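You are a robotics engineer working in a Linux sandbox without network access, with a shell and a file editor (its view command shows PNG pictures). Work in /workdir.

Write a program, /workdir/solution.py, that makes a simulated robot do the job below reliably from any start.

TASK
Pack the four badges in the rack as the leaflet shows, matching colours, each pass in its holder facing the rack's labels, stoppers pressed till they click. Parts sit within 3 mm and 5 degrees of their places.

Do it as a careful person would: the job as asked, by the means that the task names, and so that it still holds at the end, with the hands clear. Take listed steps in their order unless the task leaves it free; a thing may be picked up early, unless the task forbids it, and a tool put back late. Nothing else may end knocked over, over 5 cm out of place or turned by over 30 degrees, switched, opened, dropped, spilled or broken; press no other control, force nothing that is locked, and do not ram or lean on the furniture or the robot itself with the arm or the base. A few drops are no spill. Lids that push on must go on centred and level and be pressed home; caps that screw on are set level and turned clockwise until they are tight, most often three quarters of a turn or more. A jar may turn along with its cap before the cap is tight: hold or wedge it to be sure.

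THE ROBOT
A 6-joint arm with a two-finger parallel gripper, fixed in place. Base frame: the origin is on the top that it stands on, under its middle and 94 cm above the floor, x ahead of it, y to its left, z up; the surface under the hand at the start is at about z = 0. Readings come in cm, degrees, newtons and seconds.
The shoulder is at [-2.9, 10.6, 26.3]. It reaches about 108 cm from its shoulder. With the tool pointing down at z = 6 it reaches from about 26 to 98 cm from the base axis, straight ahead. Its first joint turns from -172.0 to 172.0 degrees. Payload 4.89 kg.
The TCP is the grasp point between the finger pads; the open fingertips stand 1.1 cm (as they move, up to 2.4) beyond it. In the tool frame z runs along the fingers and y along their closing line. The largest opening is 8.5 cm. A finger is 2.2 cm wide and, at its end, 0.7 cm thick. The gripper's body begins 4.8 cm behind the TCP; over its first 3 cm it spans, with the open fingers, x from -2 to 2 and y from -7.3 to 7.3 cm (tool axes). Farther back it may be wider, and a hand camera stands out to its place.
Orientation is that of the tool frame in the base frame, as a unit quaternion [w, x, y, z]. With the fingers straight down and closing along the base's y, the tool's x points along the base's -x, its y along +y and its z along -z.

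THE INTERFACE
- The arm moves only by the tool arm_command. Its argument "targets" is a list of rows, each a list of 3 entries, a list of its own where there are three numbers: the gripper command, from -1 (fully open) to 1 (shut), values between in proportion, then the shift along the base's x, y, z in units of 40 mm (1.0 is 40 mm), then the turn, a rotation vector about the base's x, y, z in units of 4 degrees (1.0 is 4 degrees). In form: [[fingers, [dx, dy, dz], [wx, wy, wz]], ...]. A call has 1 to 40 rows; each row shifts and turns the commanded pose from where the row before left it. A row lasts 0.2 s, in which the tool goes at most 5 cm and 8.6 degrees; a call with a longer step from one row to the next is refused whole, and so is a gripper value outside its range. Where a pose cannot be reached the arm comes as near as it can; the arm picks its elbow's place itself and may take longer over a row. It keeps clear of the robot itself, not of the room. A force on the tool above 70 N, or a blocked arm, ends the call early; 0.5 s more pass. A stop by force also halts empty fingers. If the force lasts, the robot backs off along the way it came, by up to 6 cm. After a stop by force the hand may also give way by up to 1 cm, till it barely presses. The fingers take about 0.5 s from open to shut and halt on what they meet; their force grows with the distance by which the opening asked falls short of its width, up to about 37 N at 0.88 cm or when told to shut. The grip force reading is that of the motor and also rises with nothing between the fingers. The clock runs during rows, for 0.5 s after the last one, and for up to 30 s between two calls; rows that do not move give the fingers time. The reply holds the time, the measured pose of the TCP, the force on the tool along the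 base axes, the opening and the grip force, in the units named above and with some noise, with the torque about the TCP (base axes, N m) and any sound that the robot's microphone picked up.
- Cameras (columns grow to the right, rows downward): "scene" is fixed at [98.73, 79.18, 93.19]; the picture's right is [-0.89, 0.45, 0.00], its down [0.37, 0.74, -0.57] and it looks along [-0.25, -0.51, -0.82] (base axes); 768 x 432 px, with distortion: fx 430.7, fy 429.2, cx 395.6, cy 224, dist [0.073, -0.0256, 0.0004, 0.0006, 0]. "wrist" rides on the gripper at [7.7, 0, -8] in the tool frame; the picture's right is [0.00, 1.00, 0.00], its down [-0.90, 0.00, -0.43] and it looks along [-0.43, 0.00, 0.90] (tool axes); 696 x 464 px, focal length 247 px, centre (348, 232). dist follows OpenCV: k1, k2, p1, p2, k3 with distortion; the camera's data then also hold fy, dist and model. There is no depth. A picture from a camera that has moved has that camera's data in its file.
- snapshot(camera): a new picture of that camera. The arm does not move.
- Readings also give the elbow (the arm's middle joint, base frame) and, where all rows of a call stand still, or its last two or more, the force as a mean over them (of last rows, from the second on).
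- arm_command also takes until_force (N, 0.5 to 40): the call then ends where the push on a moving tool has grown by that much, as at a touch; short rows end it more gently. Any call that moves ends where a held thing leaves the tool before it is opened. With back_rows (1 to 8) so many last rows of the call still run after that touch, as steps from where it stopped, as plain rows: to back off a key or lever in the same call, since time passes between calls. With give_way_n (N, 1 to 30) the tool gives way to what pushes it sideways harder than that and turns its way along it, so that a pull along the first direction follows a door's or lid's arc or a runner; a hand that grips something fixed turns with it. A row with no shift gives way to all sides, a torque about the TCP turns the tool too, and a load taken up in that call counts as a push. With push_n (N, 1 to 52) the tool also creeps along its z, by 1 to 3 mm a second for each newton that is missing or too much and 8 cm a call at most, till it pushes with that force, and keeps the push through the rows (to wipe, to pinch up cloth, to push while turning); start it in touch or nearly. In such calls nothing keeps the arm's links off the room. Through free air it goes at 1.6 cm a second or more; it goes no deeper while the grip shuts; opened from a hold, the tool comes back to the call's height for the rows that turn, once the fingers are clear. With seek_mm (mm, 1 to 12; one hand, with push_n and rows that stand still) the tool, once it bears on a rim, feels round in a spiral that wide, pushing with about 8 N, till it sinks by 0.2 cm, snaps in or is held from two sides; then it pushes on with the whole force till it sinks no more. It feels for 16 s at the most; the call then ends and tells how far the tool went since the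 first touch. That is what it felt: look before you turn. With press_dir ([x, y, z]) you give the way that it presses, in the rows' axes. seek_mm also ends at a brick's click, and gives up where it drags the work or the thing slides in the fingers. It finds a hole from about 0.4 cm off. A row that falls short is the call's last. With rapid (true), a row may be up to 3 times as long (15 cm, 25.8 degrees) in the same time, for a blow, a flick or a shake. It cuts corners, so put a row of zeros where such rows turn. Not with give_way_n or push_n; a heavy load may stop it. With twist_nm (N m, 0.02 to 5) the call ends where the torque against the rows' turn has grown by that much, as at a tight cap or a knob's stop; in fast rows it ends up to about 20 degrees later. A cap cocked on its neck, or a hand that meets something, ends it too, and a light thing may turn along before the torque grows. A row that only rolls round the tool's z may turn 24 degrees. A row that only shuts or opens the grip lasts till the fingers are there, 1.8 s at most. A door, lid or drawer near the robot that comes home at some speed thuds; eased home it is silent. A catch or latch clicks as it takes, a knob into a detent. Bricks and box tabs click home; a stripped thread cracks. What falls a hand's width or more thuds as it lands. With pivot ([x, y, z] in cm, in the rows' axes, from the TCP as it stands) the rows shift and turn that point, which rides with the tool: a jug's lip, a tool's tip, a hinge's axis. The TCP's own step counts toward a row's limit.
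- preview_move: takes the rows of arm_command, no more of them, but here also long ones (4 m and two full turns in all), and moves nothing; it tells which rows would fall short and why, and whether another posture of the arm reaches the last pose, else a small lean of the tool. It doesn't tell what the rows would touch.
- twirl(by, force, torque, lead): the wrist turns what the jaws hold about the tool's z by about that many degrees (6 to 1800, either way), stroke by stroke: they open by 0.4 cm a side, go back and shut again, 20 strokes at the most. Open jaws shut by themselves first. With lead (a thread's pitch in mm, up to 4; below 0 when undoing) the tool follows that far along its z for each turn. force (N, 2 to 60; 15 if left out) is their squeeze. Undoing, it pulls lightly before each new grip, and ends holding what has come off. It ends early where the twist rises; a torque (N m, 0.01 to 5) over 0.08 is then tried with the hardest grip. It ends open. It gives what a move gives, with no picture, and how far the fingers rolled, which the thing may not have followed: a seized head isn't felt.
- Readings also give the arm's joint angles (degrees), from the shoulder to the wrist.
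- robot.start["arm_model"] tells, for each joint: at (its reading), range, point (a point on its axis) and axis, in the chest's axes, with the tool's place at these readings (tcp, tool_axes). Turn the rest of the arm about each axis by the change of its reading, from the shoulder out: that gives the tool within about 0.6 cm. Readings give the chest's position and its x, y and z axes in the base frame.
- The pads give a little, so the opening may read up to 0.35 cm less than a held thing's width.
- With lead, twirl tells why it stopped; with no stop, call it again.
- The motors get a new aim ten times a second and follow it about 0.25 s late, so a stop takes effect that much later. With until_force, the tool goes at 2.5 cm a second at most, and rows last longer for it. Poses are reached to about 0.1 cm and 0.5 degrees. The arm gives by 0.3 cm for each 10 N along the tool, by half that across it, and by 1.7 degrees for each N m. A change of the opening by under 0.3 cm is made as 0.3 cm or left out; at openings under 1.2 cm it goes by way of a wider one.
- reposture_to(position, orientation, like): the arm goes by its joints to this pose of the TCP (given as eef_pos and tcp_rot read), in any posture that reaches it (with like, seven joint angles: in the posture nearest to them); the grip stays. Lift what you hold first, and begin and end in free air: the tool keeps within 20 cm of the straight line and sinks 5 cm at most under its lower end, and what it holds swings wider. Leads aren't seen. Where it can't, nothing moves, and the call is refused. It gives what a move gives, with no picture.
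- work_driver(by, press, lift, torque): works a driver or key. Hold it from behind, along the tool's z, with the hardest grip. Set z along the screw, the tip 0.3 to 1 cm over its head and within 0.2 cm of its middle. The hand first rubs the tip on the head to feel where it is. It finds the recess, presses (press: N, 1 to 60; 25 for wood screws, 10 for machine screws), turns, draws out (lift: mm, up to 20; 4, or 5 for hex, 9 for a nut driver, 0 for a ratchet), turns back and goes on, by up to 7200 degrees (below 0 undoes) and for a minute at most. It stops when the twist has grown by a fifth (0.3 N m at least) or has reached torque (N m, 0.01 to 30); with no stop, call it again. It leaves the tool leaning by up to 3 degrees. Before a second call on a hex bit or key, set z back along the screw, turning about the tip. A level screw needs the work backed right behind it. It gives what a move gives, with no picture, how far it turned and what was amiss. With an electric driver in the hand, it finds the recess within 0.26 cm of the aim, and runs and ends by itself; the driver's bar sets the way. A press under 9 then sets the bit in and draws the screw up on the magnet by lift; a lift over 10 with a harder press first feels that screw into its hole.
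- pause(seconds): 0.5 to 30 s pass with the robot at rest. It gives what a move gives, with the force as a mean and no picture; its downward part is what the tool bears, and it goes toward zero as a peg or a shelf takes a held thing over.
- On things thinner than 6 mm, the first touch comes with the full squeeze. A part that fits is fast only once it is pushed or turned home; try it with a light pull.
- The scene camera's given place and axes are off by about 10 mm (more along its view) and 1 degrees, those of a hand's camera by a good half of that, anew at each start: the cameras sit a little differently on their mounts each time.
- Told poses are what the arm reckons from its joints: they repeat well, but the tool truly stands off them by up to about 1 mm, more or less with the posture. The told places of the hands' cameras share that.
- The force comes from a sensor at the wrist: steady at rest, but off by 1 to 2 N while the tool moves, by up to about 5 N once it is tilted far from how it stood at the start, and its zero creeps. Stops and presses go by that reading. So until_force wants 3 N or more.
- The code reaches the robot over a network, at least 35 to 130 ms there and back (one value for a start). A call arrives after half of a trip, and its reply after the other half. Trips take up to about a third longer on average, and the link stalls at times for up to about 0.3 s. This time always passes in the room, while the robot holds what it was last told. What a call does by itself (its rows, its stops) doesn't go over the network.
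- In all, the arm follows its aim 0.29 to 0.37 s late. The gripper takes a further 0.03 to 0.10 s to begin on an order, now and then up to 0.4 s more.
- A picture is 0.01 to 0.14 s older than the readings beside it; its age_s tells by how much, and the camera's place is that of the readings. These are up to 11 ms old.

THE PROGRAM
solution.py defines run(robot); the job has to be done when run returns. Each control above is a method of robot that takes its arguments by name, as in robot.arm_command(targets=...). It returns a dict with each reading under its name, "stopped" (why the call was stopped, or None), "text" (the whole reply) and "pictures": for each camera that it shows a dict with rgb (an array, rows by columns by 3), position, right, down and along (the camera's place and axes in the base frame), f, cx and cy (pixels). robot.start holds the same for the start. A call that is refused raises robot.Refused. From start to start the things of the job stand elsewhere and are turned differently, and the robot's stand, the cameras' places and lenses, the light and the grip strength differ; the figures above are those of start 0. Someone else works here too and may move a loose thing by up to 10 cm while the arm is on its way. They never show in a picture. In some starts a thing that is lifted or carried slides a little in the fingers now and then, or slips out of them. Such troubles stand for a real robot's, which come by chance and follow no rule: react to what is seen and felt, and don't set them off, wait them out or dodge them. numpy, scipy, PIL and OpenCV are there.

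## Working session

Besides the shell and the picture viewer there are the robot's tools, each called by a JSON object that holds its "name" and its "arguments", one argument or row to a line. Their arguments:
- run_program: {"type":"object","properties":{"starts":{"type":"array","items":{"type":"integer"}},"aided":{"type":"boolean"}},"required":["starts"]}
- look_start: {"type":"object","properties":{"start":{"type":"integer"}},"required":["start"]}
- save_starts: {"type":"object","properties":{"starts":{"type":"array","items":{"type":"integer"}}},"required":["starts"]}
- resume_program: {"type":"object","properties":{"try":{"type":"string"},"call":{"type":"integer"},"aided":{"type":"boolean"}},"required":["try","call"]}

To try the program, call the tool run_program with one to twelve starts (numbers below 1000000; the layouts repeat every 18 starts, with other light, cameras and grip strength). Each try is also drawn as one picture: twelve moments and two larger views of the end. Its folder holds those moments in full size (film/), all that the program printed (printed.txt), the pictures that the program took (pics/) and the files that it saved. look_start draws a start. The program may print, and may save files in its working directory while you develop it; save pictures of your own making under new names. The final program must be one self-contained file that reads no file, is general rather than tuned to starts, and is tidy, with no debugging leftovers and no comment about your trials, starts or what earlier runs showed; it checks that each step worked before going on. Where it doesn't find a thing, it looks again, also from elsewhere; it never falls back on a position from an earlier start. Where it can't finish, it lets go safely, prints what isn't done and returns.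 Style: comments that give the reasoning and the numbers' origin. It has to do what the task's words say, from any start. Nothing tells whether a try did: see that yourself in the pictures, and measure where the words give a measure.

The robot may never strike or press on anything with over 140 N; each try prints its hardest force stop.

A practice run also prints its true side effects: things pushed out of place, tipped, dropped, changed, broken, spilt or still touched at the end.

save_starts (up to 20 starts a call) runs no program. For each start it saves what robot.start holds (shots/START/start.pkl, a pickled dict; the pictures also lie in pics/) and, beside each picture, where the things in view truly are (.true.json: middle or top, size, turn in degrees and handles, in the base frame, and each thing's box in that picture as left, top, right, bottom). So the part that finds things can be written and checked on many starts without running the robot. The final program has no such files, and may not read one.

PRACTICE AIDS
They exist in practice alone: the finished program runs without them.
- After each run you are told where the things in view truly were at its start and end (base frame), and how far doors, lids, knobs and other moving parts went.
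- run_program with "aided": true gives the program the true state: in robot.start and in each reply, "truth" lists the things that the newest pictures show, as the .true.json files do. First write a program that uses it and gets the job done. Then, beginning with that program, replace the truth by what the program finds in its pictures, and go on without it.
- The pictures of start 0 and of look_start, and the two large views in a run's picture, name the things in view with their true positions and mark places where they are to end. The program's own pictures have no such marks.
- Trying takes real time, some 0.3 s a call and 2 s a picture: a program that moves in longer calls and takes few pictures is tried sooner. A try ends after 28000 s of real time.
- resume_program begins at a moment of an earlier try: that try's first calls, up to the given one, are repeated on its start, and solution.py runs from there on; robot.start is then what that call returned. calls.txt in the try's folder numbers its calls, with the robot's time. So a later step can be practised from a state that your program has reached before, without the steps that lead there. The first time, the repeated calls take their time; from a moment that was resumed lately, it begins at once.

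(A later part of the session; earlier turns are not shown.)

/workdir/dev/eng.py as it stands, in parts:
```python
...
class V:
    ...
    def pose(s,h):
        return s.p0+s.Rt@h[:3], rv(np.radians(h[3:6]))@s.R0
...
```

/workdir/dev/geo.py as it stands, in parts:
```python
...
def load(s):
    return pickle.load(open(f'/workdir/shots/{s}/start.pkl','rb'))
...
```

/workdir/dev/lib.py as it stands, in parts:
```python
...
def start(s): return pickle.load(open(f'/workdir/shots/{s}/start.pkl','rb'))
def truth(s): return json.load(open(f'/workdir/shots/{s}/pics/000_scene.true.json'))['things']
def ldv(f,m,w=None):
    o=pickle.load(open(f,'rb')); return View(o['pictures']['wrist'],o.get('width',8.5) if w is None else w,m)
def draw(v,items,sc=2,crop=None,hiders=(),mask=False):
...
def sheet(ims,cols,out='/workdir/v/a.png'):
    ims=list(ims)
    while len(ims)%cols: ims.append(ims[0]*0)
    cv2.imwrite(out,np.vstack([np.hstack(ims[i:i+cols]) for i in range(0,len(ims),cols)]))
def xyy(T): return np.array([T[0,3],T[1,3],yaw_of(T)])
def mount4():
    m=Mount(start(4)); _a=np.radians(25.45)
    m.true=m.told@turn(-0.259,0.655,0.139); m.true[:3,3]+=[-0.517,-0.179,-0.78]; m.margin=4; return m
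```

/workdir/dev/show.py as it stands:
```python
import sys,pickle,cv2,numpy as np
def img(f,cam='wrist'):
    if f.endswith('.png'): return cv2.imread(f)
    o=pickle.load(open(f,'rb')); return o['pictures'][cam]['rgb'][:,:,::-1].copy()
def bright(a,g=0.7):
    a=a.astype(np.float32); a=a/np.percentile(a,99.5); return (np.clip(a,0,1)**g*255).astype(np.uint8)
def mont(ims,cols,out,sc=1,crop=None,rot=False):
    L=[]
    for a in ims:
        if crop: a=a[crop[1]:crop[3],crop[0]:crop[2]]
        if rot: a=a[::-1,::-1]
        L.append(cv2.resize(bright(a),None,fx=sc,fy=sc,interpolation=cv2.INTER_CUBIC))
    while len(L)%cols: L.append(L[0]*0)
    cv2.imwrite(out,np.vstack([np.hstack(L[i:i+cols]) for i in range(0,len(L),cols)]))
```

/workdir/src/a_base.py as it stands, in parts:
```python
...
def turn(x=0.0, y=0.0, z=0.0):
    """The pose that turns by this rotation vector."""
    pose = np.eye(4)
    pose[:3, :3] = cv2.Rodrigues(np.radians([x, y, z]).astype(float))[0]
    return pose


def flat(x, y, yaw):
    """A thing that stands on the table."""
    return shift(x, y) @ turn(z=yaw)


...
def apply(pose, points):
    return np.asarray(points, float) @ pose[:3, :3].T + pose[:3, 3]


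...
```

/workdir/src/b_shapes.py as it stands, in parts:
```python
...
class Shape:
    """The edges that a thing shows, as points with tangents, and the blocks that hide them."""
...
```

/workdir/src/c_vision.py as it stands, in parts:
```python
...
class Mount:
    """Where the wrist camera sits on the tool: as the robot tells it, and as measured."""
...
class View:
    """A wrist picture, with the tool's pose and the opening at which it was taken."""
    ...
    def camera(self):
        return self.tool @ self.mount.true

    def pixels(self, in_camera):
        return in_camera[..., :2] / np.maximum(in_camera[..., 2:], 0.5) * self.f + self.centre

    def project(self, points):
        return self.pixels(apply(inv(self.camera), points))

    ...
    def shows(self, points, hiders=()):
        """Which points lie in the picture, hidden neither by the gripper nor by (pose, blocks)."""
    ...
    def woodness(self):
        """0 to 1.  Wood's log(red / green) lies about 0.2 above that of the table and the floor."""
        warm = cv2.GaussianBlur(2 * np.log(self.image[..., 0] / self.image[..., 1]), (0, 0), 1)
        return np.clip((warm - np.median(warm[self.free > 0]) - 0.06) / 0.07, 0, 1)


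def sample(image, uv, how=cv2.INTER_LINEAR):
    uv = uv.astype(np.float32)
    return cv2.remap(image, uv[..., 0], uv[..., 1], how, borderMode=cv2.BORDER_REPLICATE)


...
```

```bash
cd /workdir; cat src/c_vision.py; cat build.py; cat dev/lib.py; cat dev/kin.py
```

```text
# --------------------------------------------------------------------------------- seeing

def finger_tip(opening):
    """How far the fingertips stand beyond the TCP: they swing on 5.7 cm links."""
    return np.sqrt(5.715 ** 2 - (opening / 2 - 0.49) ** 2) - 3.3 + 0.1 * opening / 8.5


def hand_blocks(opening):
    """The gripper in the tool frame: pad, finger and links of each side, and the palm."""
    tip, y = finger_tip(opening), opening / 2
    side = [((-1.1, y, tip - 3.75), (1.1, y + 0.7, tip)),
            ((-1.35, y + 0.4, tip - 6.0), (1.35, y + 1.5, tip - 1.3)),
            ((-1.35, y + 0.4, tip - 6.0), (1.35, y + 3.0, tip - 4.0)),
            ((-2.0, y - 0.3, tip - 8.0), (2.0, y + 3.3, tip - 4.9)),
            ((-2.0, 0.0, -9.0), (2.0, 5.8 + 0.3 * y, -4.8))]
    mirrored = [((a[0], -b[1], a[2]), (b[0], -a[1], b[2])) for a, b in side]
    return np.array(side + mirrored + [((-3.8, -3.8, -9.0), (2.0, 3.8, -4.8))])


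def corners_of(low, high):
    return np.array(list(itertools.product(*zip(low, high))))


class Mount:
    """Where the wrist camera sits on the tool: as the robot tells it, and as measured."""

    def __init__(self, start):
        picture, model = start["pictures"]["wrist"], start["arm_model"]
        tool = pose_of(np.add(model["tcp"], start["chest position"]), model["tool_axes"])
        self.told = inv(tool) @ camera_pose(picture)
        # One reading's turn is rough; the camera's axes on the tool are known to be these.
        self.told[:3, :3] = (turn(y=-25.45) @ turn(z=90))[:3, :3]
        self.true = self.told.copy()
        self.margin = 45                # px kept clear round the gripper until it is calibrated


def camera_pose(picture):
    return pose_of(picture["position"], [picture["right"], picture["down"], picture["along"]])


class View:
    """A wrist picture, with the tool's pose and the opening at which it was taken."""

    def __init__(self, picture, opening, mount):
        self.rgb, self.opening, self.mount = picture["rgb"], opening, mount
        self.tool = camera_pose(picture) @ inv(mount.told)
        self.f = picture["f"]
        self.centre = np.array([picture["cx"], picture["cy"]]) - 0.5    # pixel middles are whole
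        # The square root evens out the grain between light and dark.
        self.image = cv2.GaussianBlur(np.sqrt(self.rgb.astype(np.float32) + 4), (0, 0), 0.6)
        rows = cv2.blur(self.image, (1, 5))
        self.grain = float(np.median(np.linalg.norm(np.diff(rows[::3], axis=1), axis=2)))
        self._free = None

    @property
    def camera(self):
        return self.tool @ self.mount.true

    def pixels(self, in_camera):
        return in_camera[..., :2] / np.maximum(in_camera[..., 2:], 0.5) * self.f + self.centre

    def project(self, points):
        return self.pixels(apply(inv(self.camera), points))

    @property
    def free(self):
        """1 where the picture shows the room and not the gripper."""
        if self._free is None or self._free[0] != self.mount.margin:
            mask = np.zeros(self.rgb.shape[:2], np.uint8)
            for low, high in hand_blocks(self.opening):
                uv = self.pixels(apply(inv(self.mount.true), corners_of(low, high)))
                cv2.fillConvexPoly(mask, cv2.convexHull(np.round(uv).astype(np.int32)), 1)
            mask = cv2.distanceTransform(1 - mask, cv2.DIST_L2, 3) > self.mount.margin
            mask[:4] = mask[-4:] = mask[:, :4] = mask[:, -4:] = False
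            self._free = self.mount.margin, mask.astype(np.uint8)
        return self._free[1]

    def shows(self, points, hiders=()):
        """Which points lie in the picture, hidden neither by the gripper nor by (pose, blocks)."""
        in_camera = apply(inv(self.camera), points)
        u, v = np.round(self.pixels(in_camera)).astype(int).T
        rows, columns = self.free.shape
        seen = (in_camera[:, 2] > 2) & (self.free[v.clip(0, rows - 1), u.clip(0, columns - 1)] > 0)
        for pose, blocks in hiders:
            if len(blocks) and seen.any():
                back = inv(pose)
                seen[seen] = ~blocked(apply(back, points[seen]), apply(back, self.camera[:3, 3]), blocks)
        return seen

    def colours(self, points):
        return sample(self.image, self.project(points)[None])[0] ** 2

    def woodness(self):
        """0 to 1.  Wood's log(red / green) lies about 0.2 above that of the table and the floor."""
        warm = cv2.GaussianBlur(2 * np.log(self.image[..., 0] / self.image[..., 1]), (0, 0), 1)
        return np.clip((warm - np.median(warm[self.free > 0]) - 0.06) / 0.07, 0, 1)


def sample(image, uv, how=cv2.INTER_LINEAR):
    uv = uv.astype(np.float32)
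    return cv2.remap(image, uv[..., 0], uv[..., 1], how, borderMode=cv2.BORDER_REPLICATE)


def blocked(points, eye, blocks):
    """Whether the sight lines from the points to the eye pass through any of the blocks."""
    rays = eye - points
    rays[np.abs(rays) < 1e-9] = 1e-9
    blocks = np.asarray(blocks, float)
    a = (blocks[:, 0] + 0.03 - points[:, None]) / rays[:, None]
    b = (blocks[:, 1] - 0.03 - points[:, None]) / rays[:, None]
    enter, leave = np.minimum(a, b).max(2), np.maximum(a, b).min(2)
    return ((leave > enter) & (leave > 0) & (enter < 1)).any(1)


def nearest_edges(view, uv, tangent, reach):
    """For each pixel the normal, the way along it to the likeliest edge, and a weight, 0 to 1."""
    normal = np.c_[-tangent[:, 1], tangent[:, 0]]
    steps = np.arange(-reach - 1, reach + 1.01, 0.5)
    across = uv[:, None] + normal[:, None] * steps[:, None]
    profile = sum(sample(view.image, across + k * tangent[:, None], cv2.INTER_CUBIC) for k in range(-2, 3)) / 5
    slope, steps = np.linalg.norm(profile[:, 2:] - profile[:, :-2], axis=2), steps[1:-1]
    middle = slope[:, 1:-1]
    merit = middle * np.exp(-0.5 * (steps[1:-1] / (0.6 * reach)) ** 2)
    merit *= (middle >= slope[:, 2:]) & (middle > slope[:, :-2])
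    row, best = np.arange(len(uv)), merit.argmax(1) + 1
    a, b, c = (slope[row, best + k] for k in (-1, 0, 1))
    offset = steps[best] + 0.25 * (a - c) / np.minimum(a - 2 * b + c, -1e-6)
    weight = np.clip((b - 2 * view.grain) / (0.15 + 2 * view.grain), 0, 1) * (merit.max(1) > 0)
    return normal, np.where(weight > 0, offset, 0), weight


def match_edges(view, shape, pose, reach, hiders=()):
    """The shape's visible points, each with the picture's edge next to it (or None)."""
    points = apply(pose, shape.points)
    uv = view.project(points)
    along = view.project(points + 0.1 * shape.tangents @ pose[:3, :3].T) - uv
    length = np.linalg.norm(along, axis=1)
    seen = view.shows(points, [(pose, shape.blocks), *hiders]) & (length > 0.1)
    if not seen.any():
        return None
    normal, offset, weight = nearest_edges(view, uv[seen], along[seen] / length[seen, None], reach)
    return view, shape.points[seen], normal, uv[seen] + normal * offset[:, None], weight


def misfit(match, pose):
    """Pixel distances from the edges, and how they change with the thing's and the camera's pose."""
    view, points, normal, edge, _ = match
    to_camera = inv(view.camera) @ pose
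    c = apply(to_camera, points)
    pull = np.c_[normal, -(normal * c[:, :2]).sum(1) / c[:, 2]] * (view.f / c[:, 2:])
    own, degree = pull @ to_camera[:3, :3], np.pi / 180
    slopes = np.c_[own, np.cross(points, own) * degree, -pull, np.cross(pull, c) * degree]
    return ((view.pixels(c) - edge) * normal).sum(1), slopes


def settle(matches, pose, doubt, spread, moved):
    """Robust Gauss-Newton steps on the pose and, with twelve doubts, on the camera's mount too.

    doubt holds how unsure the first guess is (cm and degrees, in the thing's axes; 0 is fixed),
    spread the pixel distance at which an edge counts half, moved the corrections so far.
    """
    free = np.flatnonzero(doubt)
    stiffness = 1 / np.asarray(doubt, float)[free] ** 2
    for _ in range(3):
        errors, slopes = (np.concatenate(part) for part in zip(*(misfit(m, pose) for m in matches)))
        weight = np.concatenate([m[4] for m in matches]) / (1 + (errors / spread) ** 2)
        slopes, change = slopes[:, free], np.zeros(12)
        change[free] = -np.linalg.solve(slopes.T @ (slopes * weight[:, None]) + np.diag(stiffness),
                                        slopes.T @ (weight * errors) + stiffness * moved[free])
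        moved += change
        pose = pose @ shift(*change[:3]) @ turn(*change[3:6])
        if len(doubt) > 6:
            mount = matches[0][0].mount
            mount.true = mount.true @ shift(*change[6:9]) @ turn(*change[9:])
    return pose


ON_TABLE = (1.0, 1.0, 0, 0, 0, 5.0)     # doubts of a thing that can only slide and turn


class Fit:
    """A shape's pose refined on the edges in some views.

    support is the share of its visible points that lie on an edge, seen the count of them.
    """

    def __init__(self, views, shape, pose, doubt=ON_TABLE, reaches=(5, 3, 2, 2), hiders=()):
        self.pose, self.support, self.seen, self.matches = pose, 0.0, 0, []
        moved = np.zeros(12)
        for reach in reaches:
            matches = [m for m in (match_edges(v, shape, self.pose, reach, hiders) for v in views) if m]
            if not matches:
                return
            self.pose = settle(matches, self.pose, doubt, 0.2 * reach, moved)
        hits = np.concatenate([m[4] * (np.abs(misfit(m, self.pose)[0]) < 0.8) for m in matches])
        self.support, self.seen, self.matches = hits.mean(), len(hits), matches


def edge_field(views, origin, cell, size, z, wooden, hiders):
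    """The edges in the level plane z as a map: strength times exp(2i * direction)."""
    y, x = np.mgrid[:size[0], :size[1]]
    grid = np.dstack([origin[0] + cell * x, origin[1] + cell * y, np.full(size, z)])
    field, total = np.zeros(size, np.complex64), np.full(size, 1e-9, np.float32)
    for view in views:
        uv = view.project(grid)
        coarse = grid[::4, ::4]
        seen = view.shows(coarse.reshape(-1, 3), hiders).reshape(coarse.shape[:2])
        if not seen.any():
            continue
        seen = np.repeat(np.repeat(seen, 4, 0), 4, 1)[:size[0], :size[1]] & (sample(view.free, uv) > 0)
        distance = np.linalg.norm(grid - view.camera[:3, 3], axis=2)
        blur = 0.4 * cell * view.f / distance[seen].min(initial=100)
        image = sample(cv2.GaussianBlur(view.image, (0, 0), blur), uv)
        slope = cv2.Sobel(image, -1, 1, 0, scale=1 / 8) + 1j * cv2.Sobel(image, -1, 0, 1, scale=1 / 8)
        edges = (slope ** 2).sum(2)
        edges /= np.abs(edges) + (0.4 if wooden else 0.12) ** 2
        if wooden:
            edges *= sample(cv2.dilate(view.woodness(), np.ones((5, 5))), uv)
        weight = seen * (50 / distance) ** 3
        field += edges * weight
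        total += weight
    return field / total


def search(views, shape, centre, radius, yaws, count, cell=0.4, wooden=False, hiders=()):
    """The likeliest poses of a shape on the table, by correlating its level edges with the views'."""
    level = np.abs(shape.tangents[:, 2]) < 1e-6
    points, tangents = shape.points[level], shape.tangents[level]
    extent = np.linalg.norm(points[:, :2], axis=1).max()
    size = (cv2.getOptimalDFTSize(int(2 * (radius + extent) / cell) + 2),) * 2
    origin = np.asarray(centre[:2]) - cell * (size[0] // 2)
    heights = np.unique(points[:, 2].round(2))
    spectra = [fft.fft2(edge_field(views, origin, cell, size, z, wooden, hiders)) for z in heights]
    best, best_yaw = np.full(size, -1.0), np.zeros(size)
    for yaw in yaws:
        column, row = np.round(apply(turn(z=yaw), points)[:, :2] / cell).astype(int).T
        normal = -((tangents[:, 0] + 1j * tangents[:, 1]) * np.exp(1j * np.radians(yaw))) ** 2
        product = 0
        for z, spectrum in zip(heights, spectra):
            stencil, here = np.zeros(size, np.complex64), np.abs(points[:, 2] - z) < 0.01
            np.add.at(stencil, (row[here], column[here]), normal[here])
            product = product + spectrum * fft.fft2(stencil).conj()
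        score = fft.ifft2(product).real / len(points)
        best_yaw[score > best] = yaw
        best = np.maximum(best, score)
    y, x = np.mgrid[:size[0], :size[1]] * cell + origin[::-1, None, None]
    best[np.hypot(x - centre[0], y - centre[1]) > radius] = -1
    found = []
    for _ in range(count):
        at = np.unravel_index(best.argmax(), size)
        found.append((best[at], flat(x[at], y[at], best_yaw[at])))
        best[np.hypot(x - x[at], y - y[at]) < 2.0] = -1
    return found
import glob,re,sys
def build(debug=True,extra=''):
    t=''.join(open(f).read() for f in sorted(glob.glob('/workdir/src/*.py')))
    if not debug:
        t=re.sub(r'(?ms)^[ \t]*#DBG\{\n.*?^[ \t]*#DBG\}\n','',t)
        t=''.join(l for l in t.splitlines(True) if '#DBG' not in l)
    return t+extra
if __name__=='__main__':
    extra=open(sys.argv[2]).read() if len(sys.argv)>2 else ''
    open('/workdir/solution.py','w').write(build(sys.argv[1]!='final',extra))
import sys,pickle,json,glob,time
sys.path.insert(0,'/workdir'); sys.path.insert(0,'/workdir/dev')
import build
exec(compile(build.build(),'sol','exec'))
from show import bright,mont,img
np.set_printoptions(precision=2,suppress=True,linewidth=200)
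def start(s): return pickle.load(open(f'/workdir/shots/{s}/start.pkl','rb'))
def truth(s): return json.load(open(f'/workdir/shots/{s}/pics/000_scene.true.json'))['things']
def ldv(f,m,w=None):
    o=pickle.load(open(f,'rb')); return View(o['pictures']['wrist'],o.get('width',8.5) if w is None else w,m)
def draw(v,items,sc=2,crop=None,hiders=(),mask=False):
    im=cv2.resize(bright(v.rgb[:,:,::-1]),None,fx=sc,fy=sc,interpolation=cv2.INTER_CUBIC)
    for shape,pose in items:
        P=apply(pose,shape.points); P=P[v.shows(P,[(pose,shape.blocks),*hiders])]
        for q in (v.project(P)+0.5)*sc-0.5: cv2.circle(im,(int(round(q[0]*16)),int(round(q[1]*16))),14,(255,0,255),-1,cv2.LINE_AA,4)
    if mask:
        c,_=cv2.findContours(cv2.resize(v.free,None,fx=sc,fy=sc,interpolation=0),cv2.RETR_LIST,cv2.CHAIN_APPROX_SIMPLE); cv2.drawContours(im,c,-1,(0,255,0),1)
    if crop: im=im[int(crop[1]*sc):int(crop[3]*sc),int(crop[0]*sc):int(crop[2]*sc)]
    return im
def sheet(ims,cols,out='/workdir/v/a.png'):
    ims=list(ims)
    while len(ims)%cols: ims.append(ims[0]*0)
    cv2.imwrite(out,np.vstack([np.hstack(ims[i:i+cols]) for i in range(0,len(ims),cols)]))
def xyy(T): return np.array([T[0,3],T[1,3],yaw_of(T)])
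def mount4():
    m=Mount(start(4)); _a=np.radians(25.45)
    m.true=m.told@turn(-0.259,0.655,0.139); m.true[:3,3]+=[-0.517,-0.179,-0.78]; m.margin=4; return m
import numpy as np
from scipy.spatial.transform import Rotation as Rot
AXIS=np.array([6.0,0,26.3]); UPPER,FORE,SIDE,OUT,HAND=42.5,39.2,13.4,10.0,24.2
Z=np.array([0,0,1.])
def fk(q):
    q=np.radians(q); u=np.array([np.cos(q[0]),np.sin(q[0]),0]); n=np.cross(Z,u)
    el=AXIS+UPPER*(u*np.sin(q[1])+Z*np.cos(q[1])); w1=el+FORE*(u*np.sin(q[1]+q[2])+Z*np.cos(q[1]+q[2]))
    f=q[1]+q[2]-q[3]; d=u*np.cos(f)-Z*np.sin(f); e=np.cross(n,d)
    z=n*np.cos(q[4])+e*np.sin(q[4]); y0=np.cross(z,-d)
    x=-d*np.cos(q[5])+y0*np.sin(q[5])
    return w1+SIDE*n+OUT*d+HAND*z, np.c_[x,np.cross(z,x),z]
def ik(p,R):
    x,z=R[:,0],R[:,2]; w=p-HAND*z-AXIS; r=np.hypot(w[0],w[1])
    if r<SIDE+1: return None
    q0=np.arctan2(w[1],w[0])-np.arcsin(SIDE/r); u=np.array([np.cos(q0),np.sin(q0),0]); n=np.cross(Z,u)
    d=np.cross(z,n); d/=np.linalg.norm(d); w=w-OUT*d; a,b=w@u,w[2]
    c=(a*a+b*b-UPPER**2-FORE**2)/(2*UPPER*FORE)
    if abs(c)>1: return None
    q2=np.arccos(c); q1=np.arctan2(a,b)-np.arctan2(FORE*np.sin(q2),UPPER+FORE*c)
    return np.degrees([q0,q1,q2,q1+q2-np.arctan2(-d[2],d@u),np.arccos(z@n),np.arctan2(x@np.cross(z,-d),-x@d)])
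```

View /workdir/start0/pics/000_scene.png

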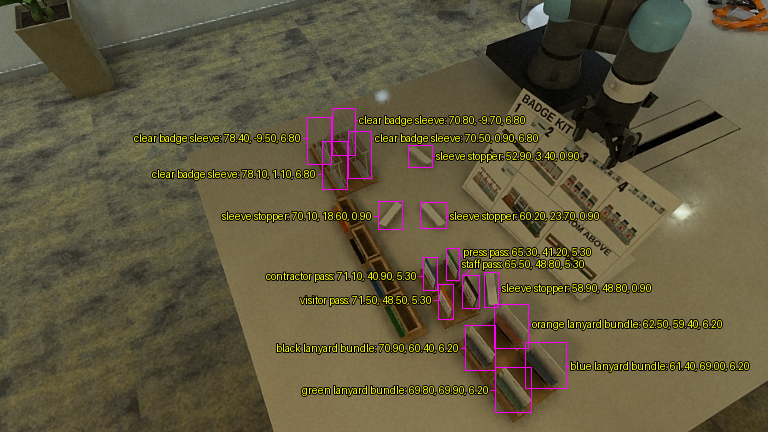

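```bash
cd /workdir; cat solution.py | head -70; cat dev/m3.py dev/show.py; cat dev/arm0.py; cd dev; python - <<'E'
from lib import *
s=0
m=Mount(start(s))
vs=[ldv(f'/workdir/data/s{s}/w{k}.pkl',m) for k in range(5)]
sheet([draw(v,[],1) for v in vs]+[bright(start(s)['pictures']['wrist']['rgb'][:,:,::-1])],2)
st=start(0); print(st.keys()); print(truth(0)[0])
E
```

```text
import numpy as np, cv2, pickle
from scipy.spatial.transform import Rotation as Rot
_a=np.radians(25.45)
CR=np.array([[0,1,0],[-np.cos(_a),0,-np.sin(_a)],[-np.sin(_a),0,np.cos(_a)]]); CT=np.array([7.7,0,-7.96])
def rz(d): return Rot.from_euler('z',d,degrees=True).as_matrix()
def down(yaw,lean=0): return rz(yaw)@Rot.from_euler('y',-lean,degrees=True).as_matrix()@np.diag([-1.,1,-1])
def tip(w): return 1.1+np.sqrt(5.715**2-(w/2-0.49)**2)-4.30-0.1*(1-w/8.5)
class A:
    def __init__(s,r):
        s.r=r; s.g=-1; s.o=r.start; s.look()
    def look(s,name=None,sync=True):
        o=s.r.snapshot(camera='wrist'); p=o['pictures']['wrist']
        R=Rot.from_matrix(np.array([p['right'],p['down'],p['along']]).T@CR).as_matrix(); P=np.array(p['position'])-R@CT
        if name:
            o['width']=s.o['width']; pickle.dump(o,open(name+'.pkl','wb'))

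        if sync: s.p,s.R=P,R
        return o
    def go(s,p=None,R=None,v=4.0,w=8.0,still=1,tag='',**kw):
        p=s.p if p is None else np.array(p,float); R=s.R if R is None else R
        d=p-s.p; rv=Rot.from_matrix(R@s.R.T).as_rotvec(degrees=True)
        n=int(max(1,np.ceil(np.linalg.norm(d)/v),np.ceil(np.linalg.norm(rv)/w)))
        rows=[[s.g,(d/n/4).tolist(),(rv/n/4).tolist()]]*n+[[s.g,[0,0,0],[0,0,0]]]*still
        s.p,s.R=p,R
        while rows:
            s.o=s.r.arm_command(targets=rows[:40],**kw); rows=rows[40:]
            if s.o['stopped']:
                s.p=np.array(s.o['eef_pos']); q=s.o['tcp_rot']; s.R=Rot.from_quat(list(q[1:])+[q[0]]).as_matrix(); break
        s.rep(tag,p)
    def rep(s,tag,p=None):
        o=s.o; ex={k:v for k,v in o.items() if k not in ('stopped','text','clock','eef_pos','tcp_rot','wrist_force','ft_torque','width','grasp_force','joint angles','elbow',"joints allow a turn about the tool's z of",'chest position','chest axes','truth','pictures')}
        if o["stopped"]: print(tag,None if p is None else np.round(p,2),o['eef_pos'],'F',o['wrist_force'],o['ft_torque'],'w',o['width'],o['grasp_force'],o['stopped'] or '',ex or '')
    def z(s,z,**kw): s.go([s.p[0],s.p[1],z],**kw)
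    def grip(s,w,tag=''):
        s.g=float(np.clip(1-2*w/8.5,-1,1)); s.o=s.r.arm_command(targets=[[s.g,[0,0,0],[0,0,0]]]*2); s.rep(tag)
def tr(o,name):
    for t in o.get('truth',[]):
        if name in t['name']: print('   ',t['name'],t['centre'],t['yaw'],t['tilt'],t['foot_top_z'])
import numpy as np
from scipy.spatial.transform import Rotation as Rot
AXIS=np.array([6.0,0,26.3]); UPPER,FORE,SIDE,OUT,HAND=42.5,39.2,13.4,10.0,24.2
Z=np.array([0,0,1.])
def fk(q):
    q=np.radians(q); u=np.array([np.cos(q[0]),np.sin(q[0]),0]); n=np.cross(Z,u)
    el=AXIS+UPPER*(u*np.sin(q[1])+Z*np.cos(q[1])); w1=el+FORE*(u*np.sin(q[1]+q[2])+Z*np.cos(q[1]+q[2]))
    f=q[1]+q[2]-q[3]; d=u*np.cos(f)-Z*np.sin(f); e=np.cross(n,d)
    z=n*np.cos(q[4])+e*np.sin(q[4]); y0=np.cross(z,-d)
    x=-d*np.cos(q[5])+y0*np.sin(q[5])
    return w1+SIDE*n+OUT*d+HAND*z, np.c_[x,np.cross(z,x),z]
def ik(p,R):
    x,z=R[:,0],R[:,2]; w=p-HAND*z-AXIS; r=np.hypot(w[0],w[1])
    if r<SIDE+1: return None
    q0=np.arctan2(w[1],w[0])-np.arcsin(SIDE/r); u=np.array([np.cos(q0),np.sin(q0),0]); n=np.cross(Z,u)
    d=np.cross(z,n); d/=np.linalg.norm(d); w=w-OUT*d; a,b=w@u,w[2]
    c=(a*a+b*b-UPPER**2-FORE**2)/(2*UPPER*FORE)
    if abs(c)>1: return None
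    q2=np.arccos(c); q1=np.arctan2(a,b)-np.arctan2(FORE*np.sin(q2),UPPER+FORE*c)
    return np.degrees([q0,q1,q2,q1+q2-np.arctan2(-d[2],d@u),np.arccos(z@n),np.arctan2(x@np.cross(z,-d),-x@d)])
def jmove(a,p,R,still=2):
    q0=ik(a.p,a.R); q1=ik(np.array(p,float),R); n=2
    while True:
        P=[fk(q0+(q1-q0)*t) for t in np.linspace(0,1,n+1)]
        P[0]=(a.p,a.R); P[-1]=(np.array(p,float),R)
        st=[(b[0]-c[0],Rot.from_matrix(b[1]@c[1].T).as_rotvec(degrees=True)) for c,b in zip(P,P[1:])]
        if max(max(np.linalg.norm(s[0])/4.5,np.linalg.norm(s[1])/8) for s in st)<1: break
        n+=1
    rows=[[a.g,(s[0]/4).tolist(),(s[1]/4).tolist()] for s in st]+[[a.g,[0,0,0],[0,0,0]]]*still
    while rows:
        a.o=a.r.arm_command(targets=rows[:40]); rows=rows[40:]
    a.p,a.R=P[-1]; a.rep('j',a.p)
from lib import *
out=[]
for s in range(18):
    m=Mount(start(s)); V=[ldv(f'/workdir/data/s{s}/w{k}.pkl',m) for k in range(5)]
    t0=time.time(); res=[]
    for k,v in enumerate(V):
        w=v.woodness()*v.free
        c=search([v],RACK,(55,0),75,range(0,180,3),1,cell=0.6,wooden=True)[0]
        f=Fit([v],RACK,c[1],(1,1,1,0,0,5),(4,3,2,2))
        res.append((round(c[0],2),round(f.support,2),f.seen,xyy(f.pose).round(1).tolist()))
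    print(s,round(time.time()-t0,1),round(V[2].grain,3),*[r for r in res if r[0]>0.1])
import sys,pickle,cv2,numpy as np
def img(f,cam='wrist'):
    if f.endswith('.png'): return cv2.imread(f)
    o=pickle.load(open(f,'rb')); return o['pictures'][cam]['rgb'][:,:,::-1].copy()
def bright(a,g=0.7):
    a=a.astype(np.float32); a=a/np.percentile(a,99.5); return (np.clip(a,0,1)**g*255).astype(np.uint8)
def mont(ims,cols,out,sc=1,crop=None,rot=False):
    L=[]
    for a in ims:
        if crop: a=a[crop[1]:crop[3],crop[0]:crop[2]]
        if rot: a=a[::-1,::-1]
        L.append(cv2.resize(bright(a),None,fx=sc,fy=sc,interpolation=cv2.INTER_CUBIC))
    while len(L)%cols: L.append(L[0]*0)
    cv2.imwrite(out,np.vstack([np.hstack(L[i:i+cols]) for i in range(0,len(L),cols)]))
import numpy as np, cv2, pickle
from scipy.spatial.transform import Rotation as Rot
_a=np.radians(25.45)
CR=np.array([[0,1,0],[-np.cos(_a),0,-np.sin(_a)],[-np.sin(_a),0,np.cos(_a)]]); CT=np.array([7.7,0,-7.96])
def rz(d): return Rot.from_euler('z',d,degrees=True).as_matrix()
def down(yaw,lean=0): return rz(yaw)@Rot.from_euler('y',-lean,degrees=True).as_matrix()@np.diag([-1.,1,-1])
def tip(w): return 1.1+np.sqrt(5.715**2-(w/2-0.49)**2)-4.30-0.1*(1-w/8.5)
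class A:
    def __init__(s,r):
        s.r=r; s.g=-1; s.o=r.start; s.look()
    def look(s,name=None,sync=True):
        o=s.r.snapshot(camera='wrist'); p=o['pictures']['wrist']
        R=Rot.from_matrix(np.array([p['right'],p['down'],p['along']]).T@CR).as_matrix(); P=np.array(p['position'])-R@CT
        if name:
            o['width']=s.o['width']; pickle.dump(o,open(name+'.pkl','wb'))
            print('look',name,np.round(P,2),np.round(P-s.p,2))
        if sync: s.p,s.R=P,R
        return o
    def go(s,p=None,R=None,v=4.0,w=8.0,still=1,tag='',**kw):
        p=s.p if p is None else np.array(p,float); R=s.R if R is None else R
        d=p-s.p; rv=Rot.from_matrix(R@s.R.T).as_rotvec(degrees=True)
        n=int(max(1,np.ceil(np.linalg.norm(d)/v),np.ceil(np.linalg.norm(rv)/w)))
        rows=[[s.g,(d/n/4).tolist(),(rv/n/4).tolist()]]*n+[[s.g,[0,0,0],[0,0,0]]]*still
        s.p,s.R=p,R
        while rows:
            s.o=s.r.arm_command(targets=rows[:40],**kw); rows=rows[40:]
            if s.o['stopped']:
                s.p=np.array(s.o['eef_pos']); q=s.o['tcp_rot']; s.R=Rot.from_quat(list(q[1:])+[q[0]]).as_matrix(); break
        s.rep(tag,p)
    def rep(s,tag,p=None):
        o=s.o; ex={k:v for k,v in o.items() if k not in ('stopped','text','clock','eef_pos','tcp_rot','wrist_force','ft_torque','width','grasp_force','joint angles','elbow',"joints allow a turn about the tool's z of",'chest position','chest axes','truth','pictures')}
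        if tag or o['stopped'] or ex: print(tag,None if p is None else np.round(p,2),o['eef_pos'],'F',o['wrist_force'],o['ft_torque'],'w',o['width'],o['grasp_force'],o['stopped'] or '',ex or '')
    def z(s,z,**kw): s.go([s.p[0],s.p[1],z],**kw)
    def grip(s,w,tag=''):
        s.g=float(np.clip(1-2*w/8.5,-1,1)); s.o=s.r.arm_command(targets=[[s.g,[0,0,0],[0,0,0]]]*2); s.rep(tag)
def tr(o,name):
    for t in o.get('truth',[]):
        if name in t['name']: print('   ',t['name'],t['centre'],t['yaw'],t['tilt'],t['foot_top_z'])
dict_keys(['stopped', 'text', 'clock', 'eef_pos', 'tcp_rot', 'wrist_force', 'ft_torque', 'width', 'grasp_force', 'joint angles', 'elbow', 'chest position', 'chest axes', 'pictures', 'arm_model'])
{'name': 'clear badge sleeve', 'centre': [78.4, -9.5, 6.8], 'size': [8.4, 2.1, 11.6], 'yaw': 91.0, 'tilt': 0, 'foot_top_z': [1.0, 12.6], 'box': [307, 117, 331, 164]}
```

View /workdir/v/a.png

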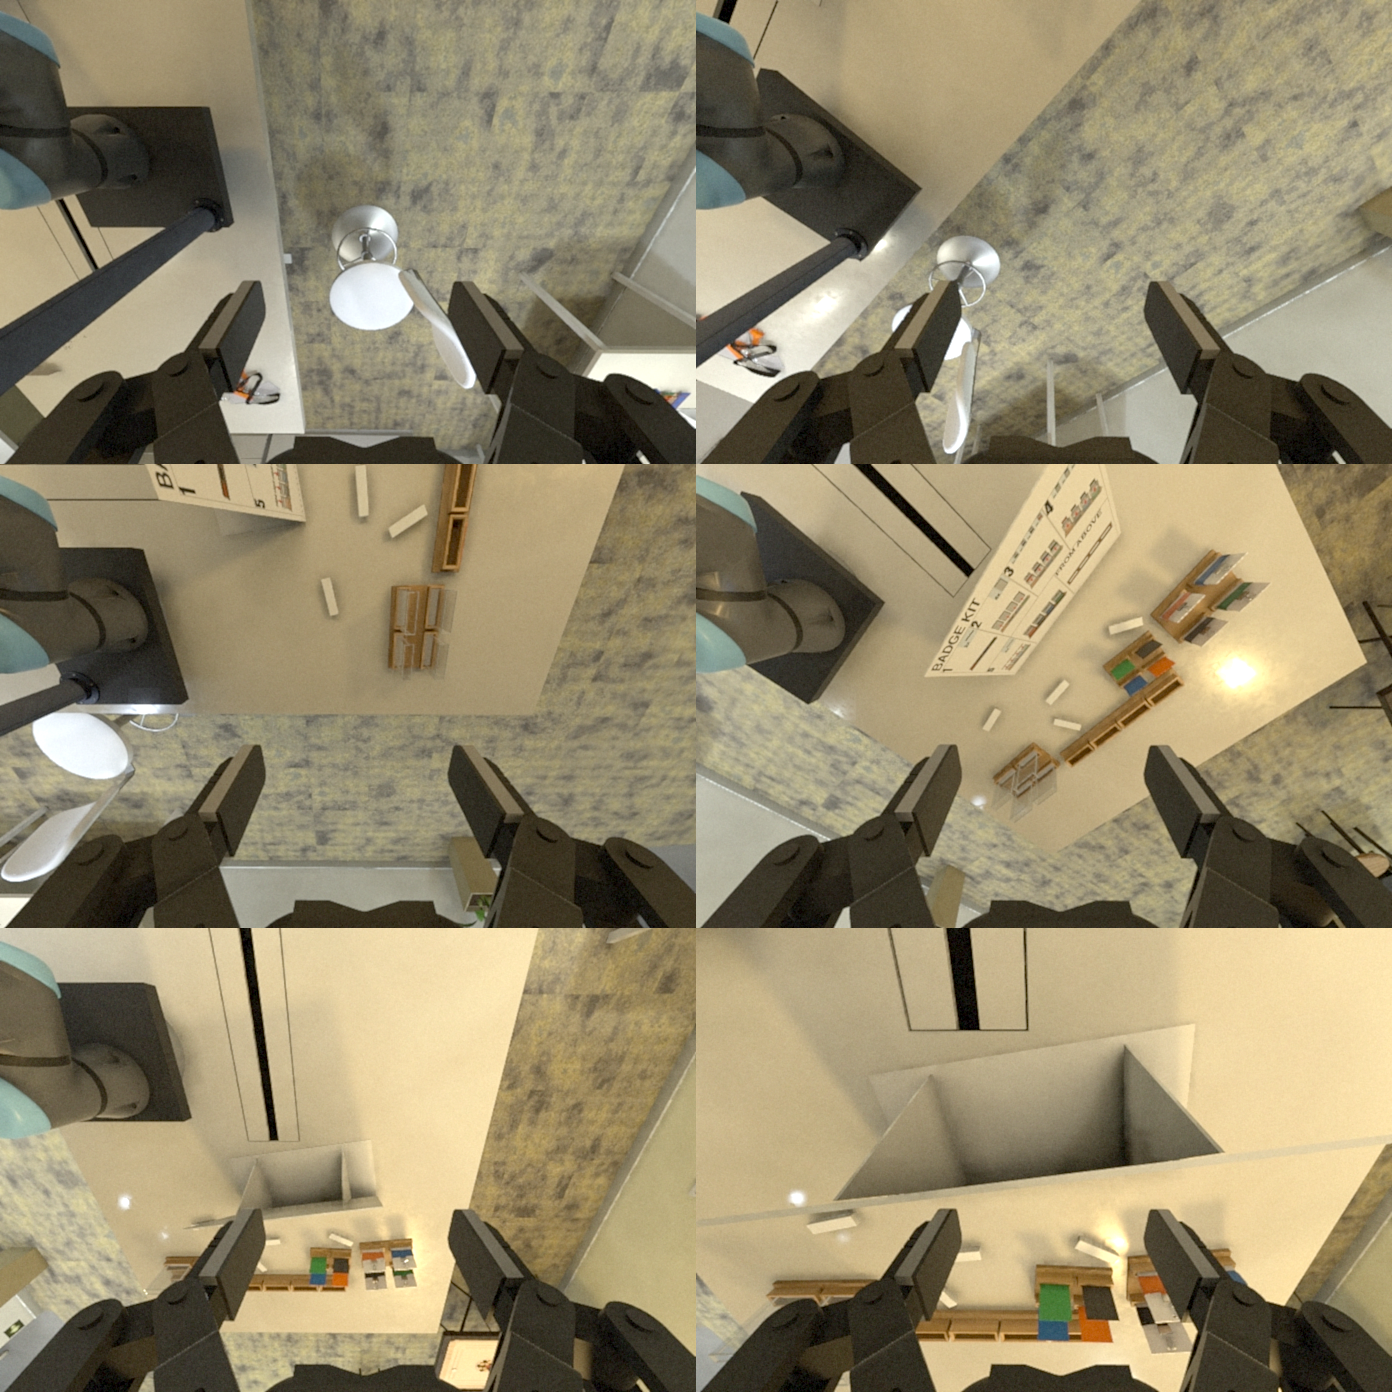

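```bash
cd /workdir/dev; cat > m4.py <<'E'
from lib import *
def wood_map(views,origin,cell,size,z=2.5):
    y,x=np.mgrid[:size[0],:size[1]]
    grid=np.dstack([origin[0]+cell*x,origin[1]+cell*y,np.full(size,z)])
    wood,total=np.zeros(size,np.float32),np.full(size,1e-9,np.float32)
    for v in views:
        c=apply(inv(v.camera),grid); uv=v.pixels(c)
        w=(c[...,2]>2)*sample(v.free,uv,cv2.INTER_NEAREST)*(v.camera[2,3]/np.linalg.norm(c,axis=2))**8
        wood+=w*sample(v.woodness(),uv); total+=w
    return wood/total
def find_bar(wood,origin,cell):
    n=int(26/cell); y,x=np.mgrid[-n:n+1,-n:n+1]*cell; best=(-1,)
    for yaw in range(0,180,3):
        c,s=np.cos(np.radians(yaw)),np.sin(np.radians(yaw)); a,b=np.abs(x*c+y*s),np.abs(y*c-x*s)
        ins=(a<21)&(b<2.2); ring=(a<24)&(b<7)&~((a<22)&(b<4.5))
        sc=cv2.filter2D(wood,-1,(ins/ins.sum()-ring/ring.sum()).astype(np.float32))
        i,j=np.unravel_index(sc.argmax(),sc.shape)
        if sc[i,j]>best[0]: best=(sc[i,j],flat(origin[0]+cell*j,origin[1]+cell*i,yaw))
    return best
ims=[];R={}
for s in range(18):
    m=Mount(start(s)); m.margin=25; V=[ldv(f'/workdir/data/s{s}/w{k}.pkl',m) for k in range(5)]
    o=(-15,-110);cell=0.6;size=(366,215)
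    w=wood_map(V,o,cell,size); sc,p=find_bar(w,o,cell)
    print(s,round(float(sc),2),xyy(p)); R[s]=p
    im=cv2.cvtColor((w*255).astype(np.uint8),cv2.COLOR_GRAY2BGR)
    q=(apply(p,[(-21,-3,0),(21,-3,0),(21,3,0),(-21,3,0)])[:,:2]-o)/cell
    cv2.polylines(im,[q.round().astype(np.int32)],True,(0,0,255),1); cv2.putText(im,str(s),(5,20),0,0.6,(0,255,0)); im[:,-1]=128
    ims.append(im)
sheet(ims,6); pickle.dump(R,open('racks.pkl','wb'))
E
python m4.py
```

```text
0 0.92 [80.4 30.4 90. ]
1 0.94 [84.6 19.  90. ]
2 0.99 [ 73.2  38.8 135. ]
3 0.99 [ 74.4 -19.4  90. ]
4 0.94 [ 45.  -18.8   3. ]
5 0.97 [ 87.  -24.8  45. ]
6 0.99 [75.  25.6 90. ]
7 0.98 [ 74.4  46.  138. ]
8 0.92 [85.2 19.6 90. ]
9 0.93 [ 81.  -24.2  45. ]
10 0.99 [80.4 19.6 90. ]
11 0.9 [ 74.4 -45.8  42. ]
12 0.99 [39.  45.4 90. ]
13 0.84 [84. 31. 90.]
14 1.0 [ 66.6  39.4 135. ]
15 1.0 [74.4 20.2 90. ]
16 0.95 [85.8 20.2 90. ]
17 0.93 [79.2 25.  90. ]
```

View /workdir/v/a.png

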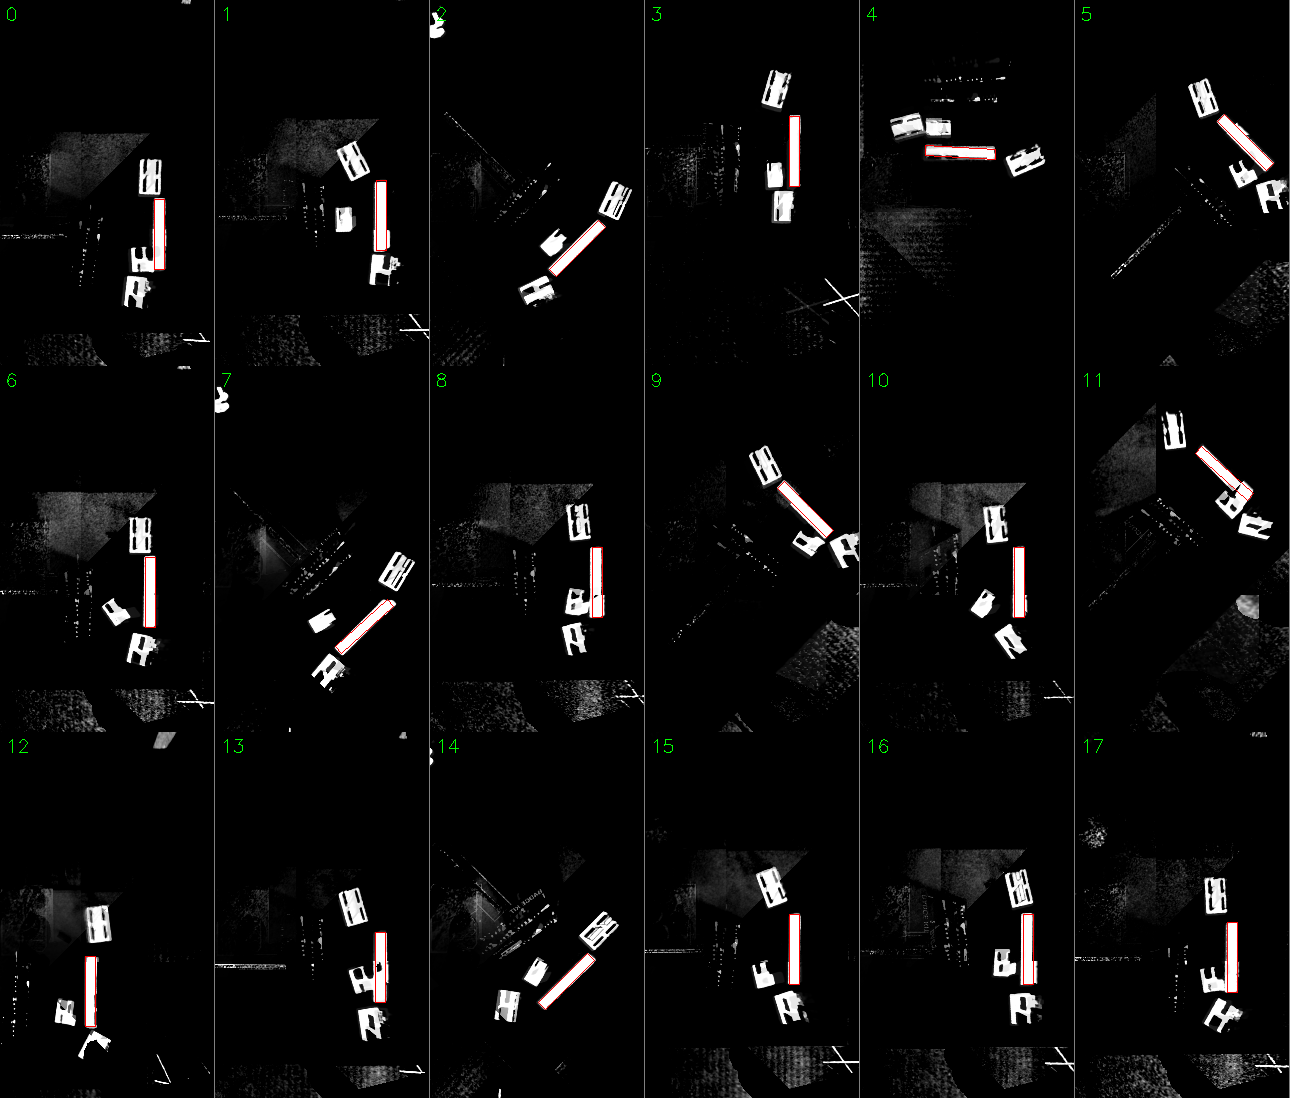

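```bash
cd /workdir/dev; python - <<'E'
from lib import *
R=pickle.load(open('racks.pkl','rb'))
ims=[]
for s,ks in ((4,(0,1)),(0,(3,4)),(12,(3,4))):
    m=Mount(start(s))
    for k in ks: ims.append(draw(ldv(f'/workdir/data/s{s}/w{k}.pkl',m),[],1))
sheet(ims,2)
E
```

```text
(no output)
```

View /workdir/v/a.png

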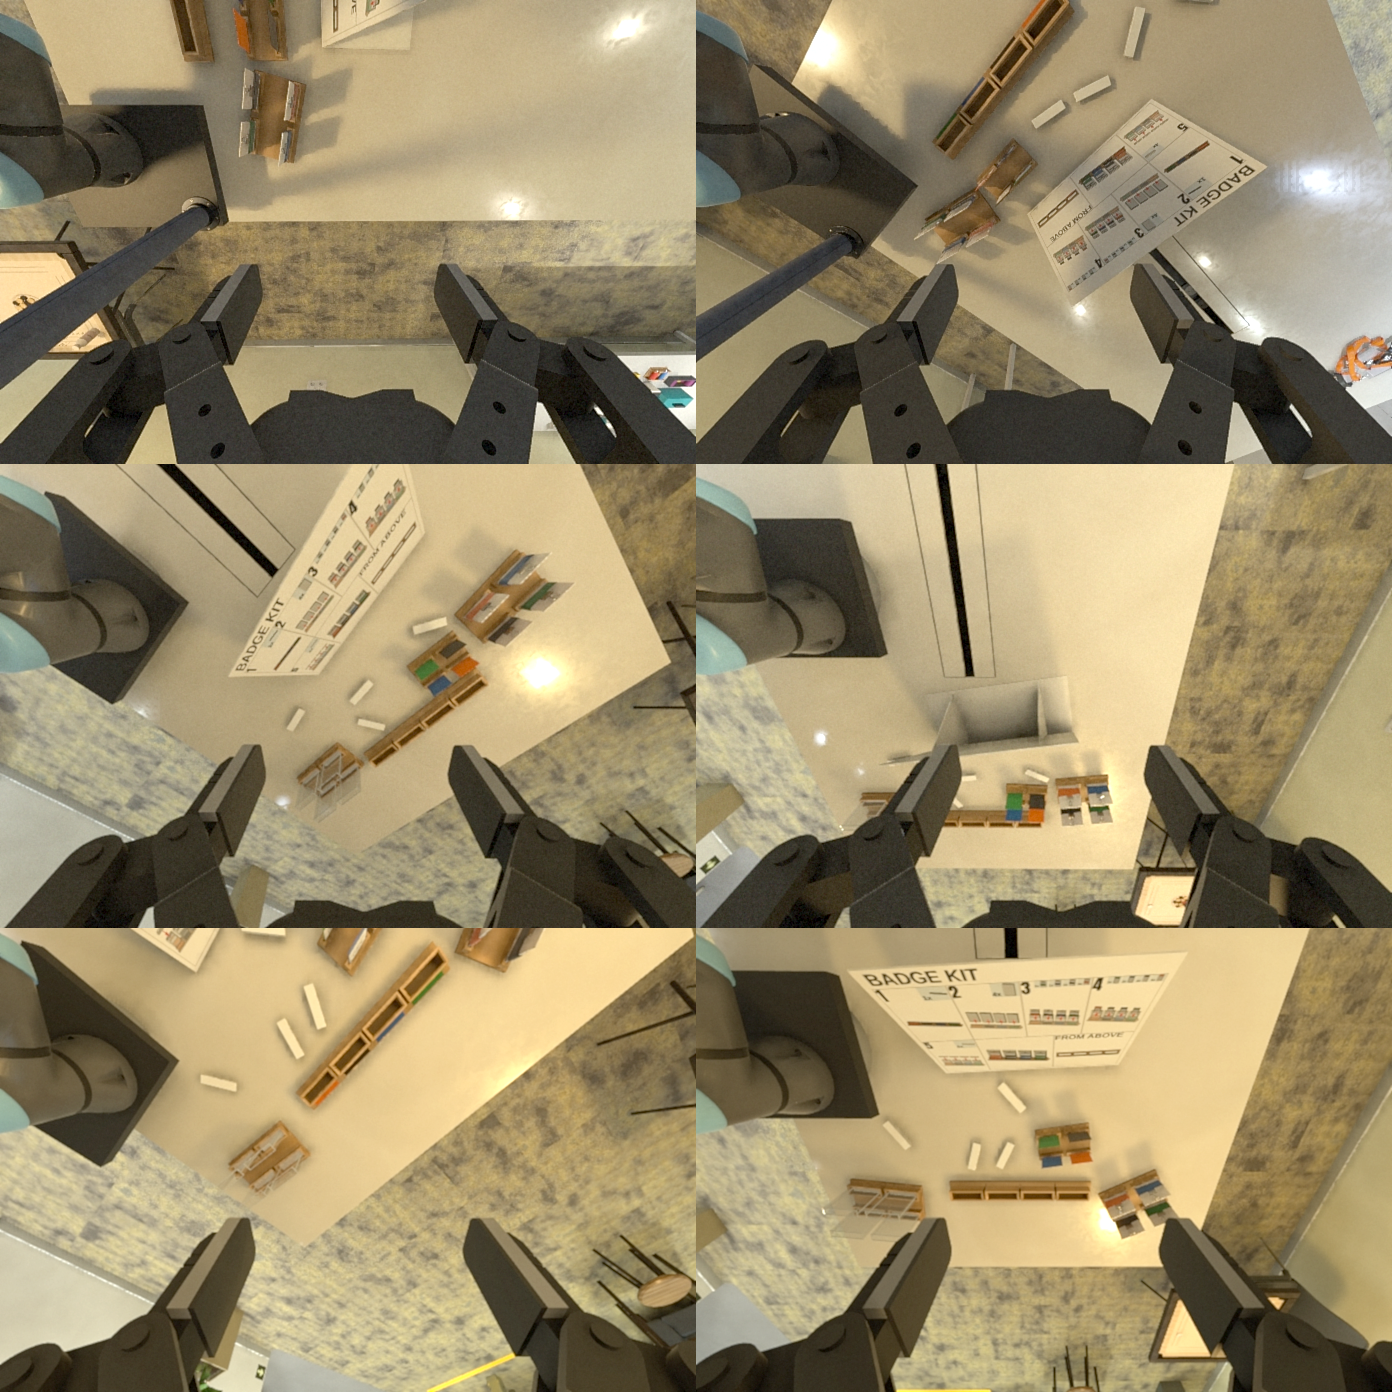

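```bash
cd /workdir/dev; cat > l1.py <<'E'
from lib import *
m=mount4()
V=[ldv(f'/workdir/data/s4/w{k}.pkl',m) for k in range(5)]
for f in sorted(glob.glob('/workdir/runs/00[2-9]_start4/*.pkl')):
    try:
        o=pickle.load(open(f,'rb')); v=View(o['pictures']['wrist'],o.get('width',8.5),m)
    except Exception as e: continue
    L=flat(48.6,-48.25,-1.2)@turn(x=32)
    P=apply(L,[(x,0,z) for x in np.linspace(-21,21,10) for z in np.linspace(0,30,8)])
    fr=v.shows(P).mean()
    if fr>0.8: print(f,fr,v.camera[:3,3]); V.append(v)
def board(pts): return [tuple(apply(turn(x=32),[(x,0,z) for x,z in e])) for e in pts]
S=Shape(board([((-21,0),(21,0)),((-21,30),(21,30)),((-21,0),(-21,30)),((21,0),(21,30))]))
f=Fit([V[1]]+V[5:],S,flat(48.6,-48.25,-1.2),(1,1,1,3,0,3),(8,5,3,2)); print(f.support,f.seen,f.pose, Rotation.from_matrix(f.pose[:3,:3]).as_euler('xyz',degrees=True))
L=f.pose@turn(x=32)
z,x=np.mgrid[32:-2:-0.05,23:-23:-0.05]
G=apply(L,np.dstack([x,0*x,z]))
ims=[bright(sample(v.rgb[:,:,::-1].copy(),v.project(G),cv2.INTER_CUBIC)) for v in ([V[1]]+V[5:])[:2]]
sheet(ims,1)
E
python l1.py
```

```text
0.86253643 280 [[  1.     0.01  -0.    47.83]
 [ -0.01   1.    -0.   -47.48]
 [  0.     0.     1.    -0.17]
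 [  0.     0.     0.     1.  ]] [ 0.03 -0.   -0.79]
```

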